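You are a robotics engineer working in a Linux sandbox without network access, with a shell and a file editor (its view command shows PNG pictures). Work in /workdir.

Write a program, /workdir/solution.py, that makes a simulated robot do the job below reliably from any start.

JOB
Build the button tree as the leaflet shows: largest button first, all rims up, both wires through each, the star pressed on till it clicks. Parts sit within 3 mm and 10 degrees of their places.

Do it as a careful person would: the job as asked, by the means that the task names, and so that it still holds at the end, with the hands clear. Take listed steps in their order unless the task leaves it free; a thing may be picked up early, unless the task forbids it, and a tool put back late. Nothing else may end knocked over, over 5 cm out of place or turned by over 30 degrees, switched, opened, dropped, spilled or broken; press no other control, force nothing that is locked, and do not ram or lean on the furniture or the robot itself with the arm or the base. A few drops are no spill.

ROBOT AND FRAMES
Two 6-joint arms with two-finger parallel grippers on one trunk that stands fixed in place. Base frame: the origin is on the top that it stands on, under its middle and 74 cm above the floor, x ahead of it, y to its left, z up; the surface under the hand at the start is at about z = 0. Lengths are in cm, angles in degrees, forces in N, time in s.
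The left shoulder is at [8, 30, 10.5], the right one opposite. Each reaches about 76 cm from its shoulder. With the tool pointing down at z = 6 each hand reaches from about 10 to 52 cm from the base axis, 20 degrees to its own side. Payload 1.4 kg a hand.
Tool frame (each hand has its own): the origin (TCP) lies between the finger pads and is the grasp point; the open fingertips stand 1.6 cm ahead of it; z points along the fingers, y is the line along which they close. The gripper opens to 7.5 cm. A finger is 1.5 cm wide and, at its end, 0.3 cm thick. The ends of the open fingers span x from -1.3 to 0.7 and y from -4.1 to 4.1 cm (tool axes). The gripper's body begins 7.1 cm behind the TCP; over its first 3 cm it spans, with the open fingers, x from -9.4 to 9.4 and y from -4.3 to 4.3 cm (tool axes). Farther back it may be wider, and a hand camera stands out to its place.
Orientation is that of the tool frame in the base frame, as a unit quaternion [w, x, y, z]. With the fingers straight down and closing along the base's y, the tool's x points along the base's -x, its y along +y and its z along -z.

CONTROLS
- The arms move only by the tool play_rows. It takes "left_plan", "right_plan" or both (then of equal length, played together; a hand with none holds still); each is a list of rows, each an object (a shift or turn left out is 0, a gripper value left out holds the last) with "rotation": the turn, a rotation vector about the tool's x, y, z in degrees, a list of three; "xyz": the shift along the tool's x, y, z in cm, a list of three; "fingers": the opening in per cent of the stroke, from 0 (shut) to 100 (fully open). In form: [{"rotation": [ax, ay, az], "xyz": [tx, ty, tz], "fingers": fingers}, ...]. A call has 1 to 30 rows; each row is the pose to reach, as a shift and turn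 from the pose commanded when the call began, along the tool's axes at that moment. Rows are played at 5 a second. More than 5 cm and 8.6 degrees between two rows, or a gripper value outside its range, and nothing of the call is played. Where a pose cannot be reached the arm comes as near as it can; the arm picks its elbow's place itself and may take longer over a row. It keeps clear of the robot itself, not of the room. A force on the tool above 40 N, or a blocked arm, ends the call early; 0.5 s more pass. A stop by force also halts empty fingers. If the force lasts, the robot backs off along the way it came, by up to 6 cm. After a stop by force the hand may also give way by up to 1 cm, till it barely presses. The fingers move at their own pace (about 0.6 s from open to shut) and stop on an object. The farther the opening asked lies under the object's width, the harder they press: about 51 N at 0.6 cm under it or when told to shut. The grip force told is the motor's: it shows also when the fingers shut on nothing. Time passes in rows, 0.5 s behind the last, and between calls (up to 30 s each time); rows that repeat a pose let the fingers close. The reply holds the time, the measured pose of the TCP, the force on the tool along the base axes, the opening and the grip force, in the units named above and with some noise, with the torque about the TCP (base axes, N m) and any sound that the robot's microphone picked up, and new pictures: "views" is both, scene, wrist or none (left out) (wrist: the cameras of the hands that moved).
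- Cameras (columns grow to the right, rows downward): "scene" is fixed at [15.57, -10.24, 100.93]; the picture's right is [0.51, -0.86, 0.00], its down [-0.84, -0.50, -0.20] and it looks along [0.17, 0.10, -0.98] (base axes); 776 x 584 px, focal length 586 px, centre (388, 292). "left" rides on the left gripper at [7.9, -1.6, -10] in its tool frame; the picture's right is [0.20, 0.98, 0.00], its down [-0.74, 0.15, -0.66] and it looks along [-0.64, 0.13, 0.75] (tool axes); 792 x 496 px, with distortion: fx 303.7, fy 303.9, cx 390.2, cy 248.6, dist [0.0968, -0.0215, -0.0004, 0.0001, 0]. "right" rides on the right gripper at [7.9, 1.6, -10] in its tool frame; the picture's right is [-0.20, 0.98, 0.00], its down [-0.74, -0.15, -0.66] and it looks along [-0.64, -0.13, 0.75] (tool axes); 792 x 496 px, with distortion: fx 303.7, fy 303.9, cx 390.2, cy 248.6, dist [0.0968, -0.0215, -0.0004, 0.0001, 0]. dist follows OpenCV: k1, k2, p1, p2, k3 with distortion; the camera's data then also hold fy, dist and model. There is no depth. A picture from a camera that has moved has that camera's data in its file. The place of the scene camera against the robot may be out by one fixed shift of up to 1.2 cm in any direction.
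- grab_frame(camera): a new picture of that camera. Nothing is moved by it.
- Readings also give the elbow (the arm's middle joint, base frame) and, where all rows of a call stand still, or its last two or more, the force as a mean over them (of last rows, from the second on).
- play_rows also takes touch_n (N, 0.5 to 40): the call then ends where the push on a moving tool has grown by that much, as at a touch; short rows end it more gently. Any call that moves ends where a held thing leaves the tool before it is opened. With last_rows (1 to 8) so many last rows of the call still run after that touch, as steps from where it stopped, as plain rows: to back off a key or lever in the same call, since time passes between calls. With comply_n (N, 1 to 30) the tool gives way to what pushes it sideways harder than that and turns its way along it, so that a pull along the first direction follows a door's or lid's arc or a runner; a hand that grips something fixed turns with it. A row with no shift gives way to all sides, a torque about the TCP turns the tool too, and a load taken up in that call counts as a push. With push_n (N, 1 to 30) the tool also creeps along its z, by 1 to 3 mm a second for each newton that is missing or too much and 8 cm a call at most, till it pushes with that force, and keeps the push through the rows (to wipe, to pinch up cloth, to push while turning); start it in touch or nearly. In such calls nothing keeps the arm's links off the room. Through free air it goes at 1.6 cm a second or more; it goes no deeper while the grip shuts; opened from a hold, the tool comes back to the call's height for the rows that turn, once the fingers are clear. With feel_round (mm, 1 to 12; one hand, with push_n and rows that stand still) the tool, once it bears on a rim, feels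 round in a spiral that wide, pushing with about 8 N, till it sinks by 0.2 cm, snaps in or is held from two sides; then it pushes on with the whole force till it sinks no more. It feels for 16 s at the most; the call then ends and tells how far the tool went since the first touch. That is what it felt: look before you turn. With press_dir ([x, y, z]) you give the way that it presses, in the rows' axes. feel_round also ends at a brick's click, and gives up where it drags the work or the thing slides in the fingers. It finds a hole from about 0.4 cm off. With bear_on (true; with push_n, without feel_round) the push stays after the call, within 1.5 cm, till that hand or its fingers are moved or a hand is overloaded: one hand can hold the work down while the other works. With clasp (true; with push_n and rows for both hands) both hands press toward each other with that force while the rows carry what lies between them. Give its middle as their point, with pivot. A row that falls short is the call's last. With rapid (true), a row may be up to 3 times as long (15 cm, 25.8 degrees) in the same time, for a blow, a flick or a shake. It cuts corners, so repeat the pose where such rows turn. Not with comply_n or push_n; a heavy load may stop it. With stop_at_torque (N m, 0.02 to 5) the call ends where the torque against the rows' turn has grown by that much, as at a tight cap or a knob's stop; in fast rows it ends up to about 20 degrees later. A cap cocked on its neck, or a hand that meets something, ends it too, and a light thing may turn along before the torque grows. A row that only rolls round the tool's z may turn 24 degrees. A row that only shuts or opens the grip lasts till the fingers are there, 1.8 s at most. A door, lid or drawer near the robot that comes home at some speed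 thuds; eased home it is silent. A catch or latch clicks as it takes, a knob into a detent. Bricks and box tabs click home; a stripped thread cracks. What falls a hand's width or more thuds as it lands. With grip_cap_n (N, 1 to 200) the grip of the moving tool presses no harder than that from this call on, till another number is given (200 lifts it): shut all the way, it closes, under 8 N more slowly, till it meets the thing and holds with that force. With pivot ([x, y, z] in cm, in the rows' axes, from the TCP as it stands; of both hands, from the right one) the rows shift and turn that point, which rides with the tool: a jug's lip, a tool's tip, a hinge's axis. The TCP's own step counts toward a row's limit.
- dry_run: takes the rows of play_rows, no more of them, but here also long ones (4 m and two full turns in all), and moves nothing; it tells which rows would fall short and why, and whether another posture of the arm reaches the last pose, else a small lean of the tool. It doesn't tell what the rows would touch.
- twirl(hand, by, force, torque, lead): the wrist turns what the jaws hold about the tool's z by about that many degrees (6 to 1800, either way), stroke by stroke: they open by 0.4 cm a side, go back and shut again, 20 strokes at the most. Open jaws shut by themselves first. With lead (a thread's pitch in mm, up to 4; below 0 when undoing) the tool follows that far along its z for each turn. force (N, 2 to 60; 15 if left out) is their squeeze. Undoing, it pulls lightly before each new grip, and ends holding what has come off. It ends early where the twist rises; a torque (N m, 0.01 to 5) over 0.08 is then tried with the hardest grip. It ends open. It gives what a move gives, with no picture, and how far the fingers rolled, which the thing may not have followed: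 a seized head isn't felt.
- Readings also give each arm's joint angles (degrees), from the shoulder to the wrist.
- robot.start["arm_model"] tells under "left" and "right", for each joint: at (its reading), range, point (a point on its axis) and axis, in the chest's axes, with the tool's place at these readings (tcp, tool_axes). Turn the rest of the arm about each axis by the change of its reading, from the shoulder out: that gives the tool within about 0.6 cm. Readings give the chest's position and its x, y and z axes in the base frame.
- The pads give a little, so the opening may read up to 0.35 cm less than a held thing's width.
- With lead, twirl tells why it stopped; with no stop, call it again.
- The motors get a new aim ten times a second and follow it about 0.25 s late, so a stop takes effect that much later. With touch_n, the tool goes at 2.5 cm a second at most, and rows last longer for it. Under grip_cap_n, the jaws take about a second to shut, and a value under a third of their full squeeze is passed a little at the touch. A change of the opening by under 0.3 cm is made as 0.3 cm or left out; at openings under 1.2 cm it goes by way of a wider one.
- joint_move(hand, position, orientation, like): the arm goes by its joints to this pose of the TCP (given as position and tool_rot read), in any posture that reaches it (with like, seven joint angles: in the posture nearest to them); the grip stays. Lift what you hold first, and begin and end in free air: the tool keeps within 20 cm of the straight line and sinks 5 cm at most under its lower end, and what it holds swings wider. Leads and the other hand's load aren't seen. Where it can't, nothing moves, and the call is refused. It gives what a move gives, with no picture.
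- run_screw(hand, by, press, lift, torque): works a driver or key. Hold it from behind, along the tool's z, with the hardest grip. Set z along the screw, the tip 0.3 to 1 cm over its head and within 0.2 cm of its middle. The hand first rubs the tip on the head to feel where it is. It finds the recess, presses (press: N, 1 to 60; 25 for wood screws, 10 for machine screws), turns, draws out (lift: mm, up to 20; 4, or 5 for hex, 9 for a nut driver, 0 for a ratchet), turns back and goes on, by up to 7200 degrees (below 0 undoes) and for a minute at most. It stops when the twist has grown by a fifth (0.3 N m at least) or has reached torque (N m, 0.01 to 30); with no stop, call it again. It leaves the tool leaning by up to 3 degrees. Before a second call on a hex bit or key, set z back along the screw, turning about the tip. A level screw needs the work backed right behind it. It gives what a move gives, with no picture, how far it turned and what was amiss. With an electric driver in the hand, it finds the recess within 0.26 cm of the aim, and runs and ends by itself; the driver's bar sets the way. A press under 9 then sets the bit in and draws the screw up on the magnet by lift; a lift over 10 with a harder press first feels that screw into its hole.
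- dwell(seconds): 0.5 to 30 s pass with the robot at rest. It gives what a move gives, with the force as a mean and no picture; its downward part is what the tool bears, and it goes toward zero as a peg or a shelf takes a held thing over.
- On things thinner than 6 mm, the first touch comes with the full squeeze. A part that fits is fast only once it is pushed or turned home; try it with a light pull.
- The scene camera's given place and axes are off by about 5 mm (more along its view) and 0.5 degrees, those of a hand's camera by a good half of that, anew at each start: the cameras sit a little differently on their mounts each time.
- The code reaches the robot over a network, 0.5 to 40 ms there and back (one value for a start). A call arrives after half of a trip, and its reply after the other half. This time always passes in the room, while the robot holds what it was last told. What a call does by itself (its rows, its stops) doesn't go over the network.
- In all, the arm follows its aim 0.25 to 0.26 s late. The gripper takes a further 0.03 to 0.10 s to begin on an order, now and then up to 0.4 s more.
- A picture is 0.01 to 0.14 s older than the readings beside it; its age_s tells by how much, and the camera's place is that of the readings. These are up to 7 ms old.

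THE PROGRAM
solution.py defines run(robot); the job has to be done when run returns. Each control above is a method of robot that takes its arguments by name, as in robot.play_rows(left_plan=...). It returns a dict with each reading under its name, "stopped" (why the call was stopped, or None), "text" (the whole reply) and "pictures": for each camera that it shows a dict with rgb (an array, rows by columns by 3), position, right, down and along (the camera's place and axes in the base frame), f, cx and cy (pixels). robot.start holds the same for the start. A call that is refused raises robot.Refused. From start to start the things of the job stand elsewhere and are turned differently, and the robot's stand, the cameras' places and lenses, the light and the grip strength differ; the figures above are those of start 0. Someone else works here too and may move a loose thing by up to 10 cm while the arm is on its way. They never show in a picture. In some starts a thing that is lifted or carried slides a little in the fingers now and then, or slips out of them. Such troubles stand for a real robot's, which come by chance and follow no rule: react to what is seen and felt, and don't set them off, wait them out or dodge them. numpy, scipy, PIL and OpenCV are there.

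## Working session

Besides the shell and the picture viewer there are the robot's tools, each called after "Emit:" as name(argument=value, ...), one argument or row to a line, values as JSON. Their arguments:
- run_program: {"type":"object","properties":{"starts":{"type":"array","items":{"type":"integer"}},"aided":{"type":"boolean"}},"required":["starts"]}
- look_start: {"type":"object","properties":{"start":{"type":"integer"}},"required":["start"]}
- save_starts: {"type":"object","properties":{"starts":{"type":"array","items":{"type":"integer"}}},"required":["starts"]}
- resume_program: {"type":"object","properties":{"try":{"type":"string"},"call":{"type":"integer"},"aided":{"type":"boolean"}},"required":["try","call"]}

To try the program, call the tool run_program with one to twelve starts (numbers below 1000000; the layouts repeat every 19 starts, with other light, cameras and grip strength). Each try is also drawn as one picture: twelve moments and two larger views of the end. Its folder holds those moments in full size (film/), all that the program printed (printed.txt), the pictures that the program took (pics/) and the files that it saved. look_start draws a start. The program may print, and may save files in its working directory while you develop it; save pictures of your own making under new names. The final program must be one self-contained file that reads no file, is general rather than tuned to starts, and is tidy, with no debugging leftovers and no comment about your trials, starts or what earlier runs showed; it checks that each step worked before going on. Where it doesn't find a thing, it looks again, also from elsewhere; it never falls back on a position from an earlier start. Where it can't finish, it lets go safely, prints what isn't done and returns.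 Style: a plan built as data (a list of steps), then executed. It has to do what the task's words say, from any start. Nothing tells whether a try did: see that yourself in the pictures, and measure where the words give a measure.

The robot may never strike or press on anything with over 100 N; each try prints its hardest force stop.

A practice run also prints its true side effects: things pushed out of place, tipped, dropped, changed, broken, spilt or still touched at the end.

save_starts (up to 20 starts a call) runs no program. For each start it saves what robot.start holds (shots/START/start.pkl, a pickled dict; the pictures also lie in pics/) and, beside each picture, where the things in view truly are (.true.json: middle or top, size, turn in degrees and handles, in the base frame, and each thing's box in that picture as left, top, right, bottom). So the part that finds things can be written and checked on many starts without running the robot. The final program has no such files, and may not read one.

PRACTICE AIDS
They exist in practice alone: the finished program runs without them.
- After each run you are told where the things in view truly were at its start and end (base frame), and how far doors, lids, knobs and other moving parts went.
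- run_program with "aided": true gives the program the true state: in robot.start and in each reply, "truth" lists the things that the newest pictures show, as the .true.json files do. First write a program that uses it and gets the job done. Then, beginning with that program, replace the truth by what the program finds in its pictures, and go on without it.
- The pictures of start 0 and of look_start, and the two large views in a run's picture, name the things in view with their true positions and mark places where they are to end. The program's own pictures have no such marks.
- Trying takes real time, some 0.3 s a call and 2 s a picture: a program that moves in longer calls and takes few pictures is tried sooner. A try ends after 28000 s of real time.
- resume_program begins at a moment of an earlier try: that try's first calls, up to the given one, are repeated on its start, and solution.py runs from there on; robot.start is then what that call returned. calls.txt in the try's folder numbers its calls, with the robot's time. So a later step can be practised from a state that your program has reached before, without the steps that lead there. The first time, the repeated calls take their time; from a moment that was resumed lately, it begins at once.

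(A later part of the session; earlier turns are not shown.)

```bash
cd /workdir/dev; cat p3.py
```

```text
# ------------------------------------------------------------------ motion

# Balls that cover an arm, as (frame, x, y, z, radius); frame 6 is the tool.
ARM_BALLS = np.array(
    [(1, 0, y, 0, 4.3) for y in (-2.2, 2.2)] + [(1, 0, 0, z, 4.2) for z in (5, 10, 15, 20)] + [(2, 0, 0, 0, 5.5)]
    + [(2, x, 0, 6, 4.3) for x in (6, 12, 18, 24.5)] + [(3, 7.4, 0, z, 3.8) for z in (0, 4.5)]
    + [(6, -4.4, 0, -12.5, 3.5)] + [(6, x, y, -8.2, 2.2) for x in (-7.4, -4.2, -0.8) for y in (-2.4, 2.4)])
FINGER_BALLS = np.array(
    [(0.35, 0.15, 1.4, 0.22), (-0.45, 0.15, 1.4, 0.22), (0.35, 0.25, 0, 0.3), (-1.5, 0.25, 0, 0.3), (0.4, 0.5, -2, 0.5),
     (-3.1, 0.5, -2, 0.5), (0.4, 0.8, -4, 0.8), (-5, 0.8, -4, 0.8), (-2.3, 0.8, -4, 0.8)]
    + [(x, 1.1, -6.2, 1.1) for x in (0.4, -2.3, -5, -8)] + [(x, 2.6, -6.8, 1.2) for x in (0.2, -3.5, -7.5)])
# Upright cylinders, as (x, y, radius, top), round the trunk, which leans back.
TRUNK = [(0, 0, 5.3, 8), (-2, 0, 4.5, 100), (-9, 0, 5, 100), (-20, 0, 10, 100)]
FOOT_BOX = np.array([4, 11, 6])  # half sizes of the box round an arm's foot and its plate
# Kinds of ways to try; each corner is given by how far along it lies and how widely it is scattered.
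DETOURS = [[], [(0.5, 12)], [(0.5, 25)], [(0.3, 20), (0.7, 20)], [(0.05, 10), (0.5, 20), (0.95, 10)], [(0.3, 35), (0.7, 35)]]
JOINT_STIFFNESS = np.array([8000, 8000, 8000, 1050, 1050, 1050])  # N cm per radian


def gap(a, b):
    """The least distance between two sets of balls."""
    squares = (a[0] ** 2).sum(-1)[..., None] + (b[0] ** 2).sum(-1)[..., None, :] - 2 * a[0] @ np.swapaxes(b[0], -1, -2)
    return (np.sqrt(np.abs(squares)) - a[1][:, None] - b[1]).min((-1, -2))


def beyond(excess):
    """The distance from a shape, given how far a point lies outside it along each of its axes."""
    return length(np.maximum(excess, 0)) + np.minimum(excess.max(-1), 0)


def off_posts(points, posts):
    return [beyond(np.stack([length(points[..., :2] - [x, y]) - radius, points[..., 2] - top], -1)) for x, y, radius, top in posts]


def off_body(points, margin=0.0):
    """Distances from the trunk, and from the feet grown by margin."""
    return off_posts(points, TRUNK) + [beyond(np.abs(points - base) - FOOT_BOX) - margin for base in BASES.values()]


def folded_gap(middles, radii, link):
    """The least distance between an arm's hand and its own upper links."""
    return gap(*((middles[..., group, :], radii[group]) for group in (link == 6, link <= 2)))


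def read_pose(reply, side):
    pose = shift(reply[side + "_position"])
    pose[:3, :3] = Rotation.from_quat(np.roll(reply[side + "_tool_rot"], -1)).as_matrix()
    return pose


def sweep(a, b, step=3.0):
    """Joint angles along the straight way from a to b."""
    return np.linspace(a, b, int(np.abs(b - a).max() / step) + 2)


class Arm:
    """One arm.  Its true joint angles are the angles read plus offsets that have to be learnt."""

    def __init__(self, robot, side):
        self.robot, self.side, self.reply = robot, side, robot.start
        self.told_base = BASES[side]
        self.aim = self.first = self.read
        self.set_errors(np.zeros(9))
        self.lens = Lens(robot.start["pictures"][side])
        self.told_mount = inv(read_pose(self.reply, side)) @ camera_pose(robot.start["pictures"][side])
        self.mount = self.told_mount
        self.load = self.hold = self.found = None  # the part in the fingers, its hold, and the pose it was taken from
        self.uses = 0  # how often the present hold has been tried
        self.way_out = None  # where the tool has to go first when it is close to things
        self.heard = []
        outward = np.sign(BASES[side][1]) * 15
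        self.rest = inverse(np.zeros(3), turn(Z, outward) @ shift([22, 0, 21]) @ hand(0, 28))

    def set_errors(self, errors):
        """Takes six joint offsets and a shift; the offsets leave the tool's place at the start as it was read."""
        self.errors, self.offsets = errors, errors[:6]
        told, true = place(forward(self.told_base, np.array([self.first, self.first + self.offsets])))
        self.base = self.told_base + told - true + errors[6:]
        self.base_shifts = np.c_[-np.radians(twists(self.told_base, self.first + self.offsets, true)[:3]), np.eye(3)]

    @property
    def read(self):
        return inverse(self.told_base, read_pose(self.reply, self.side))

    @property
    def q(self):
        return self.read + self.offsets

    @property
    def pose(self):
        return forward(self.base, self.q)

    @property
    def width(self):
        return self.reply[self.side + "_width"]

    @property
    def force(self):
        return np.array(self.reply[self.side + "_wrist_force"])

    def slack(self, q):
        """Degrees left to the nearest joint limit."""
        return np.minimum(q - self.offsets - LOW, HIGH - q + self.offsets).min(-1)

    def balls(self, q, width=None, daring=0.0, as_read=False):
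        """Middles, radii and frames of balls that cover arm and load; with daring, thinner fingers and no load."""
        side, half = self.told_mount[1, 3], np.asarray(self.width if width is None else width) / 2
        extra = [(6, 8.5, side, -10.8, 1.9), (6, 5.2, side, -11.2, 1.3), (6, 2, side / 2, -11.8, 1.3)]
        if self.load and not daring:
            extra.append((6, *self.load.at(self.hold).centre, self.load.radius))
        fingers = [(6, x, sign * y, z, r - daring) for x, y, z, r in FINGER_BALLS for sign in (-1, 1)]
        table = np.vstack([fingers, ARM_BALLS, extra])
        link, sides = table[:, 0].astype(int), np.sign(table[:, 2]) * (np.arange(len(table)) < len(fingers))
        angles = q - self.offsets if as_read else inverse(self.told_base, forward(self.base, q))
        chain = frames(self.told_base, angles)[..., link, :, :]
        local = table[:, 1:4] + half[..., None, None] * np.outer(sides, Y)
        return np.einsum("...ij,...j->...i", chain[..., :3, :3], local) + place(chain), table[:, 4], link

    def guard_room(self, q, width):
        """How far the arm is from the robot's body as the robot itself reckons it: by the angles read."""
        middles, radii, link = self.balls(q, width, 0.01, as_read=True)
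        room = np.min(off_body(middles[..., link > 1, :]), 0) - radii[link > 1]
        return np.minimum(room.min(-1), folded_gap(middles, radii, link) - 0.3)

    def play(self, aims, width=None):
        """Commands a series of joint angles (as read), one a row."""
        for first in range(0, len(aims), 22):  # so that no call turns the tool by half a turn
            batch = aims[first:first + 22]
            steps = inv(forward(self.base, self.aim)) @ forward(self.base, np.array(batch))
            rows = [{"xyz": place(s).tolist(), "rotation": rotvec(s).tolist()} for s in steps]
            if width is not None:
                rows[0]["fingers"] = float(np.clip(100 * width / STROKE, 0, 100))
            self.reply = self.robot.play_rows(**{self.side + "_plan": rows})
            self.heard.append(str(self.reply.get("heard", "")))
            if self.reply["stopped"] or "out of reach" in self.reply["text"]:
                self.aim = self.read
                raise Trouble(f"the {self.side} arm was stopped: {self.reply['stopped'] or 'out of reach'}")
            self.aim = batch[-1]

    def travel(self, way, width=None):
        """Runs through a list of true joint angles, gently at both ends."""
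        corners = [self.aim] + [q - self.offsets for q in way]
        dense = np.vstack([sweep(a, b, 0.5) for a, b in zip(corners, corners[1:])])
        poses = forward(self.base, dense)
        steps = inv(poses[:-1]) @ poses[1:]
        effort = np.max([length(place(steps)) / 4, length(rotvec(steps)) / 7.5,
                         np.abs(np.diff(dense, axis=0)).max(1) / 9], 0)
        effort = np.r_[0, np.cumsum(effort + 1e-9)]
        pace = np.minimum(np.arange(1, effort[-1] + 5) / 3, 1)
        marks = np.cumsum(np.minimum(pace, pace[::-1]))
        marks *= effort[-1] / marks[-1]
        self.play(np.array([np.interp(marks, effort, joint) for joint in dense.T]).T, width)

    def move(self, step, spin=np.zeros(3), about=None, speed=4.0, trim=(1, 1, 1), within=0.04):
        """Shifts the tool on a straight line and turns it about a point, from where it truly is."""
        start, q = self.pose, self.q
        about = place(start) if about is None else about
        count = int(max(length(step) * 5 / speed, length(spin) / 3)) + 1
        shares = np.arange(1, count + 1) / count
        way = inverse(self.base, shift(about + np.outer(shares, step)) @ turn(spin, shares) @ shift(-about) @ start)
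        if self.slack(way).min() < min(0, self.slack(q) - 0.01):
            raise Trouble(f"the {self.side} arm is at the end of its reach")
        self.play(self.aim + way - q)
        self.settle(inv(start) @ shift(about), about + step, trim, within)

    def settle(self, point, goal, trim, within):
        """Brings a point of the hand to its goal; the wrist, which sticks most, helps only in a cramped posture."""
        for _ in range(4):
            at = place(self.pose @ point)
            miss = (goal - at) * trim
            if length(miss) < within:
                break
            levers = twists(self.base, self.q, at)[:3]
            levers[:, 3:] *= np.linalg.svd(levers[:, :3])[1].min() < 8
            change = levers.T @ np.linalg.solve(levers @ levers.T + 2 * np.eye(3), np.clip(miss, -0.6, 0.6))
            self.play([self.aim + np.degrees(change)])

    def move_to(self, goal, **how):
        self.move(place(goal) - place(self.pose), rotvec(goal @ inv(self.pose)), **how)

    def push(self, force, point):
        """Adds to the force with which a point of the hand presses, by aiming each joint past its place."""
        bend = np.degrees(force @ twists(self.base, self.q, point)[:3] / JOINT_STIFFNESS)
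        self.play(sweep(self.aim, self.aim + bend, 1.0)[1:])

    def grip(self, width):
        self.play([self.aim], width)

    def bear_down(self, least=-np.inf, most=6):
        """Lifts or lowers the fingertips till they press with a force in this range; as a rule, hardly at all."""
        for _ in range(10):
            if not least <= self.force[2] <= most:
                self.move(0.07 * Z * np.sign(self.force[2] - most), within=1)

    def leave(self):
        """Backs straight out of a tight place, as far as the joints allow."""
        if self.way_out is not None:
            steps, self.way_out = np.linspace(0, self.way_out - place(self.pose), 40), None
            slack = np.minimum.accumulate(self.slack(inverse(self.base, shift(steps) @ self.pose)))
            self.move(steps[slack >= min(0.1, slack[0])][-1], within=1)

    def holds(self):
        return self.load is not None and self.load.fills(self.hold, self.width)

    def look(self):
        return View(self.robot.grab_frame(camera=self.side)["pictures"][self.side], self)

    def things(self):
        return hand_things(self.pose, self.width)


class Bench:
    """The robot, what is known of the things on the table, and moves that keep clear of them."""

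    def __init__(self, robot):
        self.robot = robot
        self.arms = [Arm(robot, side) for side in BASES]
        self.backdrop = Backdrop(shift(41 * X), 41)  # taken to be near, till it has been seen
        self.stand = Stand()
        self.loose = [Button(*kind) for kind in BUTTONS.items()] + [Star()]

    def other(self, arm):
        return self.arms[arm is self.arms[0]]

    def lying(self):
        """The parts that are neither on the tree nor in a hand."""
        return [part for part in self.loose if all(arm.load is not part for arm in self.arms)]

    def posts(self, without=()):
        """Upright cylinders round the things on the table; till the stand is found, it may be anywhere."""
        if self.stand.pose is None:
            return [(0, 0, 200, self.stand.height)]
        posts = [(*part.centre[:2], part.radius, part.centre[2] + min(part.centre[2], 2) + 0.4)
                 for part in self.lying() if part.pose is not None and part not in without] + [(*self.stand.centre[:2], 5, 0.8)]
        if self.stand not in without:
            posts += [(*self.stand.centre[:2], 2.9, self.stand.top), (*self.stand.centre[:2], 2, self.stand.height)]
        return posts

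    def clearance(self, arm, q, width=None, others=None, without=(), daring=0.0):
        """How far the arm, at joint angles q, is from all that it must not touch; others are the other arm's balls."""
        middles, radii, link = arm.balls(q, width, daring)
        moving = middles[..., link > 1, :]
        x, y, z = np.moveaxis(moving, -1, 0)
        room = [z + 1, 58 - np.abs(y), 66 - x, self.backdrop.room(moving)]
        room += off_body(moving, 0.8) + off_posts(moving, self.posts(without))
        others = [self.other(arm).balls(self.other(arm).q)] if others is None else others
        return np.min([(np.min(room, 0) - radii[link > 1]).min(-1), 2 * folded_gap(middles, radii, link) + 0.5,
                       1.5 * arm.guard_room(q, width) + 0.5] + [gap((middles, radii), theirs) for theirs in others], 0)

    def is_free(self, arm, corners, width, ends, wanted):
        """Whether a way keeps the wanted clearance, or as much of it as its two ends allow."""
        q = np.vstack([sweep(a, b) for a, b in zip(corners, corners[1:])])
        if arm.slack(q).min() < min(1.5, *arm.slack(q[[0, -1]])):
            return False
        needed = np.min([np.minimum(wanted, room - 0.3 + length(q - end) / 12) for end, room in ends], 0)
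        return (self.clearance(arm, q, width) >= needed).all()

    def find_way(self, arm, goal, width=None):
        """Joint angles at the corners of a free way to the goal, or None."""
        start, other = arm.q, self.other(arm)
        if gap(arm.balls(goal, width), other.balls(other.q)) < 1:
            return None
        ends = [(q, self.clearance(arm, q, width)) for q in (start, goal)]
        for wanted in (3.0, 1.8):
            for corners in DETOURS:
                ways = np.array([[start, goal]])
                for along, spread in corners:
                    q = start + along * (goal - start) + spread * RNG.normal(size=(150, 6))
                    q = q[(arm.slack(q) > 2) & (self.clearance(arm, q, width) > wanted)]
                    ways = np.insert(np.resize(ways, (len(q), *ways.shape[1:])), -1, q, 1) if len(ways) else ways
                highest = place(forward(arm.base, ways))[..., 2].max(1)
                for way in ways[np.argsort(length(np.diff(ways, axis=1)).sum(1) + 4 * highest)][:40]:
                    if self.is_free(arm, way, width, ends, wanted):
                        return list(way[1:])

    def go(self, arm, goal, width=None):
        """Moves an arm to true joint angles through free space; the other arm makes room if it has to."""
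        arm.leave()
        if np.abs(arm.q - goal).max() < 2.5 and (width is None or abs(width - arm.width) < 0.3):
            return
        if width is not None and width > arm.width + 0.5 and self.clearance(arm, arm.q, width) < 0.8:
            self.park(arm)
        if width is not None and width > arm.width + 1.9:
            arm.grip(width)
        way = self.find_way(arm, goal, width)
        if way is None:
            other = self.other(arm)
            other.leave()
            other.travel(self.find_way(other, other.rest) or [other.q])
            way = self.find_way(arm, goal, width)
        if way is None:
            raise Trouble(f"there is no free way for the {arm.side} arm")
        arm.travel(way, width)

    def viewpoints(self, arm, points, distances, heights, room, count=12000, **around):
        """Joint angles from which the hand's camera sees all the points; heights are angles above level."""
        middle = points.mean(0)
        toward = bearing(middle - arm.base) + RNG.uniform(-75, 75, count)
        height, distance = RNG.uniform(*heights, count), RNG.uniform(*distances, count)
        eye = place(shift(middle) @ turn(Z, toward) @ turn(Y, height) @ shift(-np.outer(distance, X)))
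        tool = hand(toward + RNG.uniform(-35, 35, count), RNG.uniform(45, 85, count) - height)
        tool = tool @ turn(Z, RNG.uniform(-25, 25, count))
        tool = shift(eye - place(tool @ arm.mount)) @ tool
        q, local = inverse(arm.base, tool), apply(inv(tool), points)
        good = (arm.slack(q) > 6) & arm.lens.shows(arm.lens.pixels(apply(inv(arm.mount), local)), 30).all(1)
        q, local = q[good], local[good]
        q = q[in_sight(place(arm.mount), local, hand_things(np.eye(4), STROKE), 0.4).all(1)]
        return q[self.clearance(arm, q, STROKE, **around) > room]

    def park(self, arm):
        self.go(arm, arm.rest)
```

```bash
cd /workdir/dev; sed -n 1,385p p4.py
```

```text
# ------------------------------------------------------- looking for things

# Places on the table that the hands' cameras look at, for the left arm; the right arm's are mirrored.
SURVEY = [(28, 0), (20, 18), (40, 22), (22, -4), (42, 0), (32, 6)]
SEARCH = [(10, 8), (30, 0), (47, 5), (30, 20), (47, 28), (14, 20), (32, 40), (15, 45), (0, 16)]


class Lookout(Bench):
    """Keeps track of where the things are."""

    def __init__(self, robot):
        super().__init__(robot)
        self.stand_views = []

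    def perched(self, part):
        """Whether a part is known to sit loosely on the tree."""
        return part in self.lying() and part.pose is not None and part.centre[2] > REEL_TOP

    def view_of(self, arm, spot, earlier=(), height=0.0):
        """A picture of a place on the table, from a posture unlike the earlier ones, or None."""
        self.park(self.other(arm))
        points = np.r_[spot[:2], 0] + np.array([[7, 0, 0], [-7, 0, 0], [0, 7, 0], [0, -7, 0], [0, 0, height]])
        options = self.viewpoints(arm, points, (24, 40), (30, 70), 4.5)
        if not len(options):
            return None
        earlier = [view.q for view in earlier if view.arm is arm]
        merit = length(options[:, None] - earlier).min(1) if earlier else -length(options - arm.q)
        self.go(arm, options[merit.argmax()], STROKE)
        return arm.look()

    def notice(self, view):
        """Takes over the places of the things in a view, unless they are known from a nearer one."""
        self.notice_stand(view)
        seen = {part: twin for part in self.lying() if (twin := spot(view, part, 0.3, self.backdrop))}
        for part, twin in seen.items():
            # A button of the wrong size fits only above or below the table.
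            if any(rival.looks_like(twin) and abs(rival.lift) < abs(twin.lift)
                   and length(rival.centre - twin.centre) < 0.8 + 3 * abs(rival.lift - twin.lift) for rival in seen.values()):
                continue
            if part.pose is not None and length(part.centre - twin.centre) < 1 and twin.distance > max(part.distance, 22):
                continue
            for rival in self.lying():
                if rival.pose is not None and twin.level and length(rival.centre - twin.centre) < 2:
                    rival.pose = None
            if isinstance(part, Button) and not twin.on_edge:
                face_holes(view, twin)
            part.pose, part.distance = twin.on_table() if twin.level else twin.pose, twin.distance

    def notice_stand(self, view):
        twin = spot(view, self.stand, 0.3, self.backdrop)
        if twin:
            if self.stand.pose is None or length(twin.centre - self.stand.centre) > 1.5:
                self.stand.pose, self.stand_views = shift(twin.centre * [1, 1, 0]), []
            if len(self.stand_views) < 12:
                self.stand_views.append(view)

    def survey(self):
        """Looks over the table with both hands, learns the arms' errors and finds the things."""
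        views = []
        for _ in range(2):
            for arm in self.arms:
                for x, y in SURVEY:
                    views += filter(None, [self.view_of(arm, (x, y * np.sign(arm.base[1])), views)])
                learn_mount(arm, [view for view in views if view.arm is arm])
            agreeing = (share(learn_offsets(views, self.stand, self.loose[:-1])) > 0.45).sum(1)
            if all(sum(n > 1 for n, view in zip(agreeing, views) if view.arm is arm) >= 4 for arm in self.arms):
                break
        else:
            raise Trouble("the cameras' views do not agree")
        self.backdrop = find_backdrop(views)
        for view in views:
            self.notice(view)
        for thing in [self.stand, *self.loose]:
            with suppress(Trouble):
                self.search(thing, 1)

    def search(self, thing, rounds=2):
        """Looks about for a thing whose place is not known, first round where it was last."""
        spots = [(arm, np.array([x, y * np.sign(arm.base[1]), 0])) for x, y in SEARCH for arm in self.arms]
        if thing.lost_at is not None:
            near = thing.lost_at * [1, 1, 0]
            arms = sorted(self.arms, key=lambda arm: abs(length(near - arm.base) - 32))
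            close = [near]
            if thing.fallen and self.stand.pose is not None and length(self.stand.centre - near) < 20:
                close += [self.stand.centre] * 2
            spots = [(arm, middle) for middle in close for arm in arms] + sorted(spots, key=lambda spot: length(spot[1] - near))
        views = []
        for arm, middle in spots * rounds:
            if thing.pose is None and not arm.load and (view := self.view_of(arm, middle, views)):
                views.append(view)
                self.notice(view)
        if thing.pose is None:
            raise Trouble(f"the {thing.name} is not to be seen")

    def pin_stand(self):
        """Finds the stand and the line of its wires, which takes views from several sides."""
        stand = self.stand
        self.search(stand)
        for arm in [arm for arm in self.arms for _ in range(2) if not arm.load] * 3:
            if len(self.stand_views) < 4 and (view := self.view_of(arm, stand.centre, self.stand_views, WIRE_TOP)):
                self.notice_stand(view)
        views = self.stand_views
        if len(views) < 2:
            raise stand.lost()
        fit(views, {stand: [1, 1, 0, 0, 0, 0]}, reaches=(8, 5, 3), play=0.2)
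        face_wires(views, stand)
        fit(views, {stand: [1, 1, 0, 0, 0, 3]}, reaches=(3, 2), play=0.1)


# ---------------------------------------------------------------- planning

# A way to move a part: by a hold, or by a shove over the table; width is the fingers' opening on the way there.
Grasp = namedtuple("Grasp", "cost arm tool width hold shove", defaults=[None, None])
HOVER = 4.5  # how far from a part a hand stops to look
ABOVE = 4.0  # how far over the wires a part is brought
SHOVE_WIDTH = 1.5
DRAG_FORCES = 6, 13  # N with which the fingertips press on a button to draw it along


def opening(part, hold):
    return np.minimum(part.span(hold) + 1.8, STROKE)


def pads(part, hold):
    """Where the two fingertips touch the part, in its axes."""
    return apply(inv(hold), part.span(hold)[..., None, None] * np.array([Y, -Y]) / 2 + Z * (TIP - 0.3))


def raised(pose, *heights):
    """The pose(s) at several heights, along a new last axis."""
    return shift(np.outer(heights, Z)) @ pose[..., None, :, :]


def pushes(part):
    """Tool poses from which the fingers' edges can push a part over the table, and each one's shoves with their costs."""
    (yaw, tilt, roll), (veer, far) = grid(range(0, 360, 15), [-20, -10, 0, 15, 30], range(-30, 31, 15)), grid([-22, 0, 22], [6, 10])
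    ahead = place(turn(Z, yaw[:, None] + veer) @ shift(-X))
    back = part.radius + 1.2 + 2 * part.centre[2] * np.tan(np.radians(np.maximum(tilt, 0)))
    height = 0.2 + 0.25 * min(part.centre[2], 1.2) + np.hypot(tilt / 100, roll / 70)
    tips = part.centre * [1, 1, 0] - ahead * back[:, None, None] + np.outer(height, Z)[:, None]
    tools = shift(tips) @ (hand(yaw, tilt) @ turn(X, roll) @ shift(-Z * TIP))[:, None]
    costs = np.abs(veer) / 20 + ((tilt / 25) ** 2 + (roll / 15) ** 2)[:, None]
    if part.on_edge:  # it has to tip over, and must not roll away
        costs[(tilt[:, None] < 10) | (np.abs(ahead @ part.pose[:3, 2]) < 0.85)] = np.inf
    return tools, ahead * far[:, None], costs


def drags(part):
    """The like for fingertips that are set on a button's face and draw it along."""
    (yaw, tilt, roll), (way, far) = grid(range(0, 360, 15), range(-30, 31, 15), range(-30, 31, 15)), grid(range(0, 360, 15), [5, 9, 14])
    tips = part.centre + np.outer(0.35 + np.abs(tilt) / 105 + np.abs(roll) / 200, Z)
    tools = shift(tips) @ hand(yaw, tilt) @ turn(X, roll) @ shift(-Z * TIP)
    return tools[:, None], place(turn(Z, way) @ shift(np.outer(far, X))), far / 5 + ((tilt / 20) ** 2 + (roll / 20) ** 2)[:, None]


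def strain(spare, room):
    """The cost of a posture with so many degrees to spare and so much room."""
    cost = (7 / np.maximum(spare, 0.1)) ** 2 + (1.2 / np.maximum(room - 1, 0.1)) ** 2
    return np.where((spare > 2.5) & (room > 1.5), cost, np.inf)


class Planner(Lookout):
    """Chooses hands, grasps and postures."""

    def __init__(self, robot):
        super().__init__(robot)
        self.failed = []  # tool poses with which a part could not be taken

    def effort(self, arm, tools, width, wanted, without, give=0.0):
        """The cost of each column of tool poses; infinite if it is out of reach, too tight or not wanted."""
        q, other = inverse(arm.base, tools), self.other(arm)
        spare, room = arm.slack(q).min(1) + 2 * give, np.zeros(len(q))
        wanted = wanted & (spare > 2.5)
        if wanted.any():
            widths = np.broadcast_to(width, len(q))[wanted, None]
            room[wanted] = self.clearance(arm, q[wanted], widths, [other.balls(other.rest)], without, 1.0).min(1)
        return strain(spare, room + give)

    def table_effort(self, arm, part, tools, hold, wanted=True, give=0.0):
        without = [part, self.stand] if self.perched(part) else [part]
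        return self.effort(arm, raised(tools, 0, HOVER), opening(part, hold), wanted, without, give)

    def seats(self):
        return self.stand.pose @ shift(Z * self.stand.top) @ turn(Z, [0, 180])

    def column(self, tools):
        """The tool pose(s) at the seat, at the wires' ends and over them."""
        rise = WIRE_TOP - self.stand.top
        return raised(tools, 0, rise, rise + ABOVE)

    def tree_effort(self, arm, part, holds, wanted=True):
        """The cost of threading with each hold, for the two ways round in which the part fits."""
        return np.array([self.effort(arm, self.column(seat @ inv(holds)), opening(part, holds), wanted, [part, self.stand])
                         for seat in self.seats()])

    def onward_effort(self, arm, part, holds, wanted=True):
        """The cost of getting a held part to the tree: at once, or by way of the other hand."""
        effort = self.tree_effort(arm, part, holds, wanted & from_above(holds)).min(0)
        if part.passable(holds).any():
            next_holds, costs = part.top_holds()
            effort[part.passable(holds)] = (costs + self.tree_effort(self.other(arm), part, next_holds).min(0)).min(initial=20)
        return effort

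    def bias(self, arm, tools, near):
        """Extra costs of tool poses that have failed before, and of those unlike the grasp near."""
        costs = sum(12 * (length(place(tools) - place(tool)) < 3) * (angle_between(tools, tool) < 20) for tool in self.failed)
        return costs + (8 * (near.arm is not arm) + np.minimum(angle_between(tools, near.tool) / 5, 4) if near else 0)

    def best_grasp(self, part, near=None, give=0.0):
        """The cheapest grasp for a part; one that leads no further than to another place on the table costs 30 more."""
        (tools, holds, costs), grasps = part.grasps(), []
        for arm in self.arms:
            kept = near is not None and near.arm is arm
            total = costs + self.table_effort(arm, part, tools, holds, costs < np.inf, max(give, 0.5 * kept))
            total += np.minimum(self.onward_effort(arm, part, holds, total < np.inf), 30) + self.bias(arm, tools, near)
            best = total.argmin()
            grasps.append(Grasp(total[best], arm, tools[best], opening(part, holds[best]), holds[best]))
        return min(grasps, key=lambda grasp: grasp.cost)

    def grasp_cost(self, part, pose):
        """The cost of taking the part if it lay at pose."""
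        here, part.pose = part.pose, pose
        cost, part.pose = self.best_grasp(part).cost, here
        return cost

    def track_costs(self, part, shoves, give):
        """The costs of sliding a part so: it must get no closer to what it is near already, and should end in the open."""
        middle = part.centre * [1, 1, 0]
        track = middle + np.multiply.outer(np.linspace(0, 1, 7), shoves)
        room = np.array(off_body(track) + off_posts(track, self.posts([part])) + [self.backdrop.room(track) + 1]) - 0.8 * part.radius
        (x, y, _), end = np.moveaxis(track[-1], -1, 0), room[:, -1].min(0)
        free = (room > np.minimum(room[:, :1], 0) - 0.3).all((0, 1)) & (x > -3) & (np.abs(y) < max(abs(middle[1]), 40))
        outward = x < min(middle[0] + 4, 10)  # toward the table's edge only as a last resort
        return np.where(free & (~outward | (give > 0.8)), np.maximum(4 - end, 0) + 20 * outward, np.inf)

    def best_shove(self, part, near=None, give=0.0):
        """The cheapest way to slide a part with the fingers to where it can be taken or, at worst, to a more open place."""
        tools, shoves, extra = (drags if part.draggable else pushes)(part)
        width, options = 0 if part.draggable else SHOVE_WIDTH, {}
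        extra = extra + self.track_costs(part, shoves, give)
        for arm in self.arms:
            flat = tools.reshape(-1, 4, 4)
            start = self.effort(arm, raised(flat, 0, HOVER), width, True, [part], give) + self.bias(arm, flat, near)
            costs = extra + start.reshape(tools.shape[:2])
            best = np.unravel_index(np.argsort(costs, None)[:800], costs.shape)
            chosen, steps = np.broadcast_to(tools, (*costs.shape, 4, 4))[best], np.broadcast_to(shoves, (*costs.shape, 3))[best]
            columns = np.hstack([raised(shift(along * steps) @ chosen, 0, HOVER) for along in (0.5, 1)])
            costs = costs[best] + self.effort(arm, columns, width, costs[best] < np.inf, [part], give)
            for k in np.argsort(costs):
                options.setdefault((arm, *steps[k] // 3), Grasp(costs[k], arm, chosen[k], width, None, steps[k]))
        options = sorted(options.values(), key=lambda option: option.cost)[:12]
        further = 60 if give > 0.8 else np.inf
        options = [option._replace(cost=option.cost + min(self.grasp_cost(part, part.shoved(option.shove)), further))
                   if option.cost < np.inf else option for option in options]
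        return min(options, key=lambda option: option.cost)

    def way_to_move(self, part, near):
        """A grasp or, where that is impossible or has failed twice, a shove; if need be with less room than usual."""
        shove_first = near.hold is None if near else len(self.failed) > 1
        for give, kind in product((0, 0.3, 0.6, 0.9), (self.best_grasp, self.best_shove)[::-1 if shove_first else 1]):
            option = kind(part, near, give)
            if option.cost < np.inf:
                self.give = give
                return option
        part.fallen = True
        raise part.lost("lies where no hand can take it")

    def resting_place(self, arm):
        """A free place on the table where the held part can be put down and taken up again in a better way."""
        part = arm.load
        spots = RNG.uniform([12, -34, 0], [44, 34, 0], (3000, 3))
        spots = spots[np.min(off_body(spots) + [self.backdrop.room(spots)], 0) > part.radius + 5]
        for x, y, radius, top in self.posts():
            spots = spots[length(spots[:, :2] - [x, y]) > radius + part.radius + min(2 + top / 2, 7)]
        rest = np.eye(4) if from_above(arm.hold) else shift(-part.at(arm.found).centre * [1, 1, 0]) @ arm.found
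        poses = shift(spots[:400]) @ turn(Z, RNG.uniform(0, 360, len(spots[:400]))) @ rest
        costs = self.table_effort(arm, part, poses @ inv(arm.hold), arm.hold) + length(place(poses) - place(arm.pose)) / 20
        options = RNG.permutation(np.flatnonzero(costs < np.inf))[:25]
        if not len(options):
            raise Trouble(f"there is no place to put the {part.name} down")
        return poses[min(options, key=lambda k: costs[k] + self.grasp_cost(part, poses[k]))]

    def meeting(self, giver, count=40000):
        """The giver's joint angles and the other hand's hold for passing a part from hand to hand."""
        part, taker = giver.load, self.other(giver)
        holds, costs = part.top_holds()
        costs = costs + np.minimum(self.tree_effort(taker, part, holds).min(0), 30)
        poses = shift(RNG.uniform([14, -22, 10], [42, 22, 28], (count, 3)))
        poses[:, :3, :3] = Rotation.random(count, RNG).as_matrix()
        steps, odds = shift(np.outer([0, -HOVER - 1], Z)), np.exp(-costs / 10)
        poses = RNG.choice(poses[giver.slack(inverse(giver.base, poses @ inv(giver.hold))) > 8], count)
        pick = RNG.choice(len(holds), count, p=odds / odds.sum())
        giving, taking = (inverse(arm.base, (poses @ inv(hold))[:, None] @ steps)
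                          for arm, hold in ((giver, giver.hold), (taker, holds[pick])))
        spare = np.minimum(giver.slack(giving), taker.slack(taking)).min(1)
        good = np.argsort(costs[pick] + strain(spare / 2, 9))[:1200]
        giving, taking, poses, pick = giving[good], taking[good], poses[good], pick[good]
        widths = opening(part, giver.hold), opening(part, holds[pick])
        room = np.minimum(self.clearance(giver, giving, widths[0], []), self.clearance(taker, taking, widths[1][:, None], [])).min(1)
        apart = np.minimum(gap(giver.balls(giving[:, 0], None, 0.01), taker.balls(taking[:, 0], widths[1])),
                           gap(giver.balls(giving[:, 0], widths[0], 0.01), taker.balls(taking[:, 0], part.span(holds[pick]))))
        between = length(pads(part, holds[pick])[:, :, None] - pads(part, giver.hold)).min((1, 2))
        aside = length(place(poses)[:, :2] - self.stand.centre[:2])
        total = (costs[pick] + strain(spare[good] / 2, room - 1.5) + strain(90, 1.3 + 2 * apart) + strain(90, between)
                 + place(poses)[:, 2] / 10 + np.maximum(14 - aside, 0) / 3)
        if not (total < np.inf).any():
            raise Trouble(f"the hands cannot pass the {part.name} to each other")
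        best = total.argmin()
        self.dbg = total[best], spare[good][best], room[best], apart[best], len(good), (total < np.inf).sum()
        return giving[best, 0], holds[pick[best]]

    def watch_post(self, arm, column):
        """Joint angles from which the other hand sees the wires' ends and the held part from the side."""
        part, watcher, tips = arm.load, self.other(arm), self.stand.centre + Z * WIRE_TOP
        points = tips + np.array([[0, 0, 5], [0, 0, -7], [3, 0, 0], [-3, 0, 0], [0, 3, 0], [0, -3, 0]])
        others = [arm.balls(q, opening(part, arm.hold)) for q in inverse(arm.base, column)]
        options = self.viewpoints(watcher, points, (18, 48), (-5, 40), 3.5, others=others)
        if not len(options):
            raise Trouble(f"the {watcher.side} hand cannot watch the wires")
        eyes = place(forward(watcher.base, options) @ watcher.mount)
        along = unit((tips - place(column[1] @ arm.mount)) * [1, 1, 0])
        across = length(np.cross(unit(eyes - tips), along))
        cost = length(eyes - tips) / np.maximum(across, 0.1) ** 2 + 0.5 * np.abs(eyes[:, 2] - WIRE_TOP - 4)
        edge = part.solids[0].corners[:, 0].max() * along
        shown = tips + np.array([edge + Z * 0.4, -edge + Z * 0.4, 0.6 * along - Z * 0.3, -0.6 * along - Z * 0.3, -Z])
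        fingers = hand_things(column[1], part.span(arm.hold))
        return options[min(np.argsort(cost)[:60], key=lambda k: cost[k] - 8 * in_sight(eyes[k], shown, fingers, 0.2).sum())]


# ----------------------------------------------------------------- the job

LENIENCE = 0.4
GUESSES = (0, 0.15, -0.15, 0.3, -0.3)  # after a miss, the holes are sought along the hand's line of sight


class Builder(Planner):
    """Takes, passes, threads and presses the parts."""

    def holder(self):
        return next((arm for arm in self.arms if arm.load), None)

    def locate(self, view, part, reach):
        """Brings the pose of a part before the open fingers up to date; a hand that holds it looks at it too."""
        giver = self.holder()
        if giver:
            theirs, hands = giver.look(), giver.things()
            part.pose = theirs.tool @ giver.hold
            fit([view], {part: np.zeros(6)}, hands, (2 * reach, reach, 8), 0.8)
            tally = fit([view, theirs], {part: 1.5 * part.held_doubt}, hands, (reach, 8, 5, 3, 2), 0.5)
        else:
            tally = fit([view], {part: [reach / 30] * 3 + [0] * 3}, (), (reach, 6, 3, 2))
        if share(tally).min() < 0.4:
            raise Trouble(f"the {part.name} is not before the fingers")
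        if giver:
            giver.hold = inv(theirs.tool) @ part.pose
        if isinstance(part, Button):
            part.note_rim(view)

    def close_in(self, arm, part, tool, back, play=np.zeros(6)):
        """Brings the open fingers to a tool pose at a part, against the direction back, and follows the part by eye."""
        between = inv(tool) @ part.pose
        arm.way_out = place(arm.pose)
        for distance, reach in ((1.8, 16), (0, 10)):
            view = arm.look()
            view.play = play
            self.locate(view, part, reach)
            tool, play = arm.pose @ inv(view.tool) @ part.pose @ inv(between), view.play
            spin = rotvec(tool @ inv(arm.pose)) * bool(distance)
            arm.move(place(tool) + back * distance - place(arm.pose), spin, speed=2.5, trim=(1, 1, 0.5), within=0.08)
        arm.way_out = place(tool) + back * HOVER
        if not self.holder():
            arm.bear_down()

    def shut_on(self, arm, part, hold):
        arm.grip(0)
        arm.load, arm.hold, arm.found, arm.uses = part, hold, part.pose, 0
        if not arm.holds():
            arm.load, part.fallen = None, True
            arm.grip(opening(part, hold))
            raise Trouble(f"the fingers do not shut squarely on the {part.name}")

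    def shove(self, arm, part, shove):
        """Slides a part over the table, bit by bit, so that the fingertips neither dig in nor lose it."""
```

```bash
cd /workdir/dev; sed -n 386,739p p4.py
```

```text
        start, level = place(arm.pose), np.array([1, 1, 0])
        for along in np.linspace(0, 1, int(length(shove)) + 1)[1:]:
            arm.bear_down(*DRAG_FORCES) if part.draggable else arm.bear_down()
            arm.move((start + along * shove - place(arm.pose)) * level, speed=2.5, within=1)
            arm.way_out = place(arm.pose) + Z * HOVER - unit(shove) * (not part.draggable)
            if length(arm.force) > 25:
                raise Trouble(f"the {part.name} does not slide")
        part.pose = part.shoved(shove)

    def hover(self, part):
        """Brings open fingers over a part, and follows it till it shows under them; returns the grasp."""
        grasp = None
        for _ in range(6):
            self.search(part)
            grasp, last = self.way_to_move(part, grasp), grasp
            arm, over = grasp.arm, shift(Z * HOVER) @ grasp.tool
            if last and part.distance < 23 and length(place(over - arm.pose)) < 1.5 and angle_between(over, arm.pose) < 10:
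                return grasp
            self.park(self.other(arm))
            self.failed.append(grasp.tool)
            self.go(arm, inverse(arm.base, over), grasp.width)
            if length(place(over) - place(arm.pose)) > 0.7:
                arm.move_to(over, within=0.5)
            self.failed.pop()
            if self.perched(part):
                return grasp
            part.lost()
            self.notice(arm.look())
            self.pin_stand()
        self.failed.append(grasp.tool)
        raise Trouble(f"the {part.name} does not stay in sight")

    def take(self, part):
        """Picks a part up, or shoves it to where that can be done."""
        cost, arm, tool, width, hold, shove = self.hover(part)
        self.failed.append(tool)
        part.distance, part.reliefs = np.inf, ([], [])
        try:
            self.close_in(arm, part, tool, Z)
            if hold is None:
                self.shove(arm, part, shove)
            else:
                self.shut_on(arm, part, hold)
        except Trouble:
            part.lost()
            raise
        self.failed = []
        arm.leave()

    def feel_load(self, arm, view, around=()):
        """Measures how the part sits in the fingers; returns whether it shows there."""
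        part = arm.load
        part.pose = view.tool @ arm.hold
        seen = share(fit([view], {part: part.held_doubt}, around, (20, 10, 5, 3)))[0, 0]
        if isinstance(part, Button):
            face_holes(view, part)
            seen = share(fit([view], {part: part.held_doubt}, around, (3, 2)))[0, 0]
        self.seen = seen
        if seen > 0.35:
            arm.hold = inv(view.tool) @ part.pose
        return seen > 0.35

    def inspect(self, arm):
        """Measures how the part sits in the fingers and which way up it is; returns whether it shows there."""
        part, view = arm.load, arm.look()
        shows = self.feel_load(arm, view)
        if shows and isinstance(part, Button) and from_above(arm.hold):
            part.note_rim(view)
            if part.is_rim_down():
                arm.hold, arm.found, part.reliefs = arm.hold @ part.over, arm.found @ part.over, part.reliefs[::-1]
        return shows

    def put_aside(self, arm, drop=0.05):
        """Puts the held part down on a free place."""
        part, goal = arm.load, self.resting_place(arm)
        tool = shift(Z * drop) @ goal @ inv(arm.hold)
        self.go(arm, inverse(arm.base, shift(Z * HOVER) @ tool))
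        arm.way_out = place(arm.pose)
        arm.move_to(shift(Z * 1.5) @ tool, within=0.1)
        arm.move(place(tool) - place(arm.pose), speed=2, trim=(1, 1, 0.3), within=0.1)
        arm.load, part.pose, part.distance = None, goal, np.inf
        arm.grip(opening(part, arm.hold))
        arm.leave()

    def hand_over(self, giver):
        """Passes the held part to the other hand, which takes it from above."""
        part, taker = giver.load, self.other(giver)
        giving, hold = self.meeting(giver)
        self.park(taker)
        self.go(giver, giving)
        if not self.feel_load(giver, giver.look()):
            raise Trouble(f"the {part.name} has shifted in the fingers")
        tool = part.pose @ inv(hold)
        self.go(taker, inverse(taker.base, tool @ shift(-Z * (HOVER + 1))), opening(part, hold))
        view = taker.look()
        self.locate(view, part, 16)
        if angle_between(part.pose, tool @ hold) > 7:
            return  # it sits askew, which calls for another meeting
        self.close_in(taker, part, part.pose @ inv(hold), -tool[:3, 2], view.play)
        self.shut_on(taker, part, hold)
        giver.load, giver.way_out, taker.way_out = None, place(giver.pose @ shift(-Z * (HOVER + 1))), None
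        giver.grip(opening(part, giver.hold))
        giver.leave()

    def fetch(self, part):
        """Gets the part into a hand, in a hold with which it can be threaded."""
        for _ in range(10):
            self.pin_stand()
            arm = self.holder()
            if arm is None:
                self.take(part)
                continue
            arm.uses += 1
            if not self.inspect(arm):
                part.fallen = True
                self.put_aside(arm, 0.5)
            elif arm.uses > 2:
                self.put_aside(arm)
            elif part.passable(arm.hold):
                self.hand_over(arm)
            elif self.onward_effort(arm, part, arm.hold[None])[0] == np.inf:
                self.put_aside(arm)
            else:
                return
        raise Trouble(f"no hand gets a good hold on the {part.name}")

    def find_stand(self, view, reaches, around=()):
        """Makes sure that the stand shows where it is expected, and brings its place up to date."""
        view.lenience = LENIENCE
        if not view.play.any():
            fit([view], {self.stand: np.zeros(6)}, around, (30,), 0.6)
        if share(fit([view], {self.stand: [0.5, 0.5, 0, 0, 0, 0]}, around, reaches, 0.2)) < 0.4:
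            raise self.stand.lost()

    def approach(self, part):
        """Sets the free hand to watch, and brings the held part over the wires."""
        arm = self.holder()
        watcher, seat = self.other(arm), self.seats()[self.tree_effort(arm, part, arm.hold[None]).argmin()]
        column = self.column(seat @ inv(arm.hold))
        post = self.watch_post(arm, column)
        self.go(watcher, post, STROKE)
        self.find_stand(watcher.look(), (16, 8, 4, 2), arm.things())
        self.go(arm, inverse(arm.base, column[2]))
        self.go(watcher, post, STROKE)
        arm.way_out = place(column[2])
        arm.move_to(shift(Z * 2) @ column[1], within=0.1)

    def measure(self, arm, earlier=()):
        """The held part's way to the wires' ends as a shift and a turn, and both hands' views that tell it."""
        part, stand, hands = arm.load, self.stand, arm.things()
        own, side = views = arm.look(), self.other(arm).look()
        for view, before in zip(views, earlier):
            view.play = before.play
        if not self.feel_load(arm, own, [stand]):
            raise Trouble(f"the {part.name} has shifted in the fingers")
        reaches = (6, 3) if earlier else (16, 8, 4)
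        self.find_stand(side, reaches, [part, *hands])
        fit([own], {stand: np.zeros(6)}, [part], (12, 6, 3), 0.3)
        part.pose = own.tool @ arm.hold
        tally = fit(views, {part: part.held_doubt, stand: [0.3, 0.3, 0, 0, 0, 2]}, hands, reaches + (2,), 0.2)
        self.debug = own, side, tally
        if share(tally.sum(0)).min() < 0.4:
            raise Trouble(f"the {part.name} and the wires do not show clearly")
        arm.hold = inv(own.tool) @ part.pose
        goal = min(self.seats(), key=lambda seat: angle_between(seat, part.pose))
        return stand.centre + Z * WIRE_TOP - place(part.pose), rotvec(goal @ inv(part.pose)), views

    def shift_load(self, arm, step, spin=np.zeros(3), **how):
        arm.move(step, spin, place(arm.pose @ arm.hold), **how)

    def line_up(self, arm, guess, views):
        """Steers the holes to just over the wires' ends; returns the way that is left and the last views."""
        for tries in range(12):
            way, spin, views = self.measure(arm, views)
            self.trace(arm, way, spin)
            way = way + guess * unit((self.stand.centre - place(views[0].pose)) * [1, 1, 0])
            gap, aside, askew = -way[2], length(way[:2]), length(spin)
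            if gap < 0.6 and (askew > 4 + tries / 3 or aside > 0.4 or gap < 0.05):
                self.shift_load(arm, Z * (1.1 - gap), within=1)
            elif gap < 0.5 and aside < 0.06 + tries / 200:
                return way, views
            else:
                height = 0.9 if gap > 1.4 or askew > 4 + tries / 3 else 0.3 if gap > 0.5 else max(gap - 0.05, 0.2)
                self.shift_load(arm, way + Z * height, spin * (gap > 0.6 and askew > 1.5), speed=1.5, trim=(1, 1, 0.5), within=0.03)
        raise Trouble(f"the {arm.load.name} does not come to rest over the wires")

    def thread(self, part):
        """Lines the part up and lowers it gently till the wires are in its holes; backs off where they are not."""
        arm, views = self.holder(), ()
        for guess in GUESSES:
            way, views = self.line_up(arm, guess, views)
            tips, unloaded = place(arm.pose @ arm.hold) + way, arm.force[2]
            for _ in range(6):
                way = tips - place(arm.pose @ arm.hold)
                self.shift_load(arm, np.r_[way[:2], -0.22], trim=(1, 1, 0), within=0.1)
                self.trace(arm)
                if arm.force[2] > max(unloaded, 0) + 4.5 or (arm.pose @ arm.hold)[2, 3] < tips[2] - 0.45:
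                    break
            way, spin, views = self.measure(arm, views)
            self.trace(arm, way, spin)
            if way[2] > 0.33 and length(way[:2]) < 0.3:
                self.sunk = way[2]
                return
            self.shift_load(arm, Z * (way[2] + 1), within=1)
        raise Trouble(f"the {part.name} does not go onto the wires")

    def lower(self, part):
        """Slides the threaded part straight down to just over its seat."""
        arm = self.holder()
        start, depth = place(arm.pose @ arm.hold), WIRE_TOP - self.sunk - self.stand.top - 0.12
        for down in np.linspace(0, depth, int(depth / 1.2) + 2)[1:]:
            self.shift_load(arm, start - Z * down - place(arm.pose @ arm.hold), speed=2, trim=(1, 1, 0), within=0.06)
        self.trace(arm)

    def press(self, part):
        """Presses the star down, harder and harder, till it clicks."""
        arm = self.holder()
        point, aim = place(arm.pose @ arm.hold), arm.aim
        for _ in range(30):
            if self.clicked() or arm.force[2] > 33:
                break
            arm.push(-2.5 * Z, point)
            arm.settle(arm.hold, point, (1, 1, 0), 0.06)
            self.trace(arm)
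        arm.play(sweep(arm.aim, aim, 1.0))
        if not self.clicked():
            raise Trouble("the star does not click")

    def clicked(self):
        return any("snap" in sound or "click" in sound for arm in self.arms for sound in arm.heard)

    def let_go(self, part):
        """Opens the fingers round a part on the tree and lifts the hand clear."""
        arm = self.holder()
        arm.load, part.pose, part.lost_at = None, None, part.at(self.seats()[0]).centre
        arm.grip(opening(part, arm.hold))
        arm.leave()

    def is_seated(self, part, views):
        """Whether the part shows on its seat."""
        seat = self.seats()[0]
        twin, hands = part.at(seat), [thing for arm in self.arms for thing in arm.things()]
        for view in views:
            fit([view], {self.stand: np.zeros(6)}, [twin, *hands], (16, 8, 4, 2), 0.3)
        tally = fit(views, {twin: [0.05, 0.05, 0.15, 1, 1, 0], self.stand: [0.2, 0.2, 0, 0, 0, 0]}, hands, (4, 3, 2), 0.2)
        self.debug = views, twin, tally
        shows = share(tally.sum(0)).min() > 0.45 and abs(twin.pose[2, 3] - seat[2, 3]) < 0.25
        return shows and (self.clicked() or isinstance(part, Button))

    def find_perched(self, part, views):
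        """Looks for a part that has stuck on the wires."""
        best, doubt = 0.55, [0.6, 0.6, 1, 20, 20, 20 * isinstance(part, Star)]
        leans = [np.eye(4), *turn(Z, range(0, 360, 90)) @ shift(X * 0.6) @ turn(Y, 25)]
        for height, lean in product(np.arange(WIRE_TOP - 0.4, self.stand.top, -1.5), leans):
            twin = part.at(shift(Z * height) @ self.stand.pose @ lean)
            score = share(fit(views, {twin: doubt}, [self.stand], (14, 8, 4, 2))).min()
            if score > best and twin.centre[2] > self.stand.top + 0.3:
                best, part.pose = score, twin.pose

    def check(self, part):
        if not self.is_seated(part, [arm.look() for arm in self.arms]):
            part.fallen = True
            raise part.lost("is not on its seat")
        self.count(part)

    def count(self, part):
        self.loose.remove(part)
        self.failed = []
        self.stand.stack(part)
        self.stand_views = self.stand_views[:4]

    def recover(self):
        """After a failed step: finds out what the hands still hold, and gets them out of tight places."""
        for arm in self.arms:
            part = arm.load
            if part:
                part.pose = arm.pose @ arm.hold
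                off = place(part.pose) - Z * WIRE_TOP - (self.stand.lost_at if self.stand.pose is None else self.stand.centre)
                threaded = length(off[:2]) < 0.5 and off[2] < -0.4 and (self.clicked() or isinstance(part, Button))
                if threaded or not arm.holds():
                    arm.load = None
                    part.fallen = True
                    part.lost()
                    arm.grip(opening(part, arm.hold))
            arm.leave()
        part = self.loose[0] if self.loose else None
        if part in self.lying() and part.pose is None and part.lost_at is not None and part.lost_at[2] > REEL_TOP:
            self.pin_stand()
            if length((part.lost_at - self.stand.centre)[:2]) < 6:
                self.look_on_tree(part)

    def look_on_tree(self, part):
        """Looks whether a part that was let go over the tree is on its seat, or has stuck above it."""
        views = [view for arm in self.arms * 2 if (view := self.view_of(arm, self.stand.centre, (), self.stand.height + 4))]
        self.clear()
        if self.is_seated(part, views):
            self.count(part)
        else:
            self.find_perched(part, views)

    def give_up(self):
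        """Puts down what is held and moves the hands clear, as far as that can be done."""
        if self.stand.pose is None and self.stand.lost_at is not None:
            self.stand.pose = shift(self.stand.lost_at)
        for action in (self.recover, lambda: self.holder() and self.put_aside(self.holder(), 0.3), self.clear):
            with suppress(Trouble, self.robot.Refused):
                action()

    def clear(self):
        for arm in self.arms:
            self.park(arm)

    def trace(self, *a):
        pass


Step = namedtuple("Step", "title part actions")
TRIES = 10


def make_plan(builder):
    *buttons, star = builder.loose
    onto_wires = [builder.fetch, builder.approach, builder.thread, builder.lower]
    release = [builder.let_go, builder.check]
    return ([Step("look over the table", None, [builder.survey])]
            + [Step(f"thread the {button.name}", button, onto_wires + release) for button in buttons]
            + [Step("press the star on", star, onto_wires + [builder.press] + release),
               Step("move the hands clear", None, [builder.clear])])


def carry_out(builder, step):
    """Runs a step's actions in order, and starts them again after a trouble; returns whether the step is done."""
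    for attempt in range(TRIES):
        try:
            if attempt:
                builder.recover()
            if step.part is None or step.part in builder.loose:
                for action in step.actions:
                    action(*filter(None, [step.part]))
            return True
        except (Trouble, builder.robot.Refused) as trouble:
            print(f"{step.title}: {trouble}")
    return False


def run(robot):
    builder = Builder(robot)
    plan = make_plan(builder)
    for number, step in enumerate(plan):
        if not carry_out(builder, step):
            builder.give_up()
            print("Not done: " + "; ".join(step.title for step in plan[number:]))
            return
    print("The button tree is built.")
```

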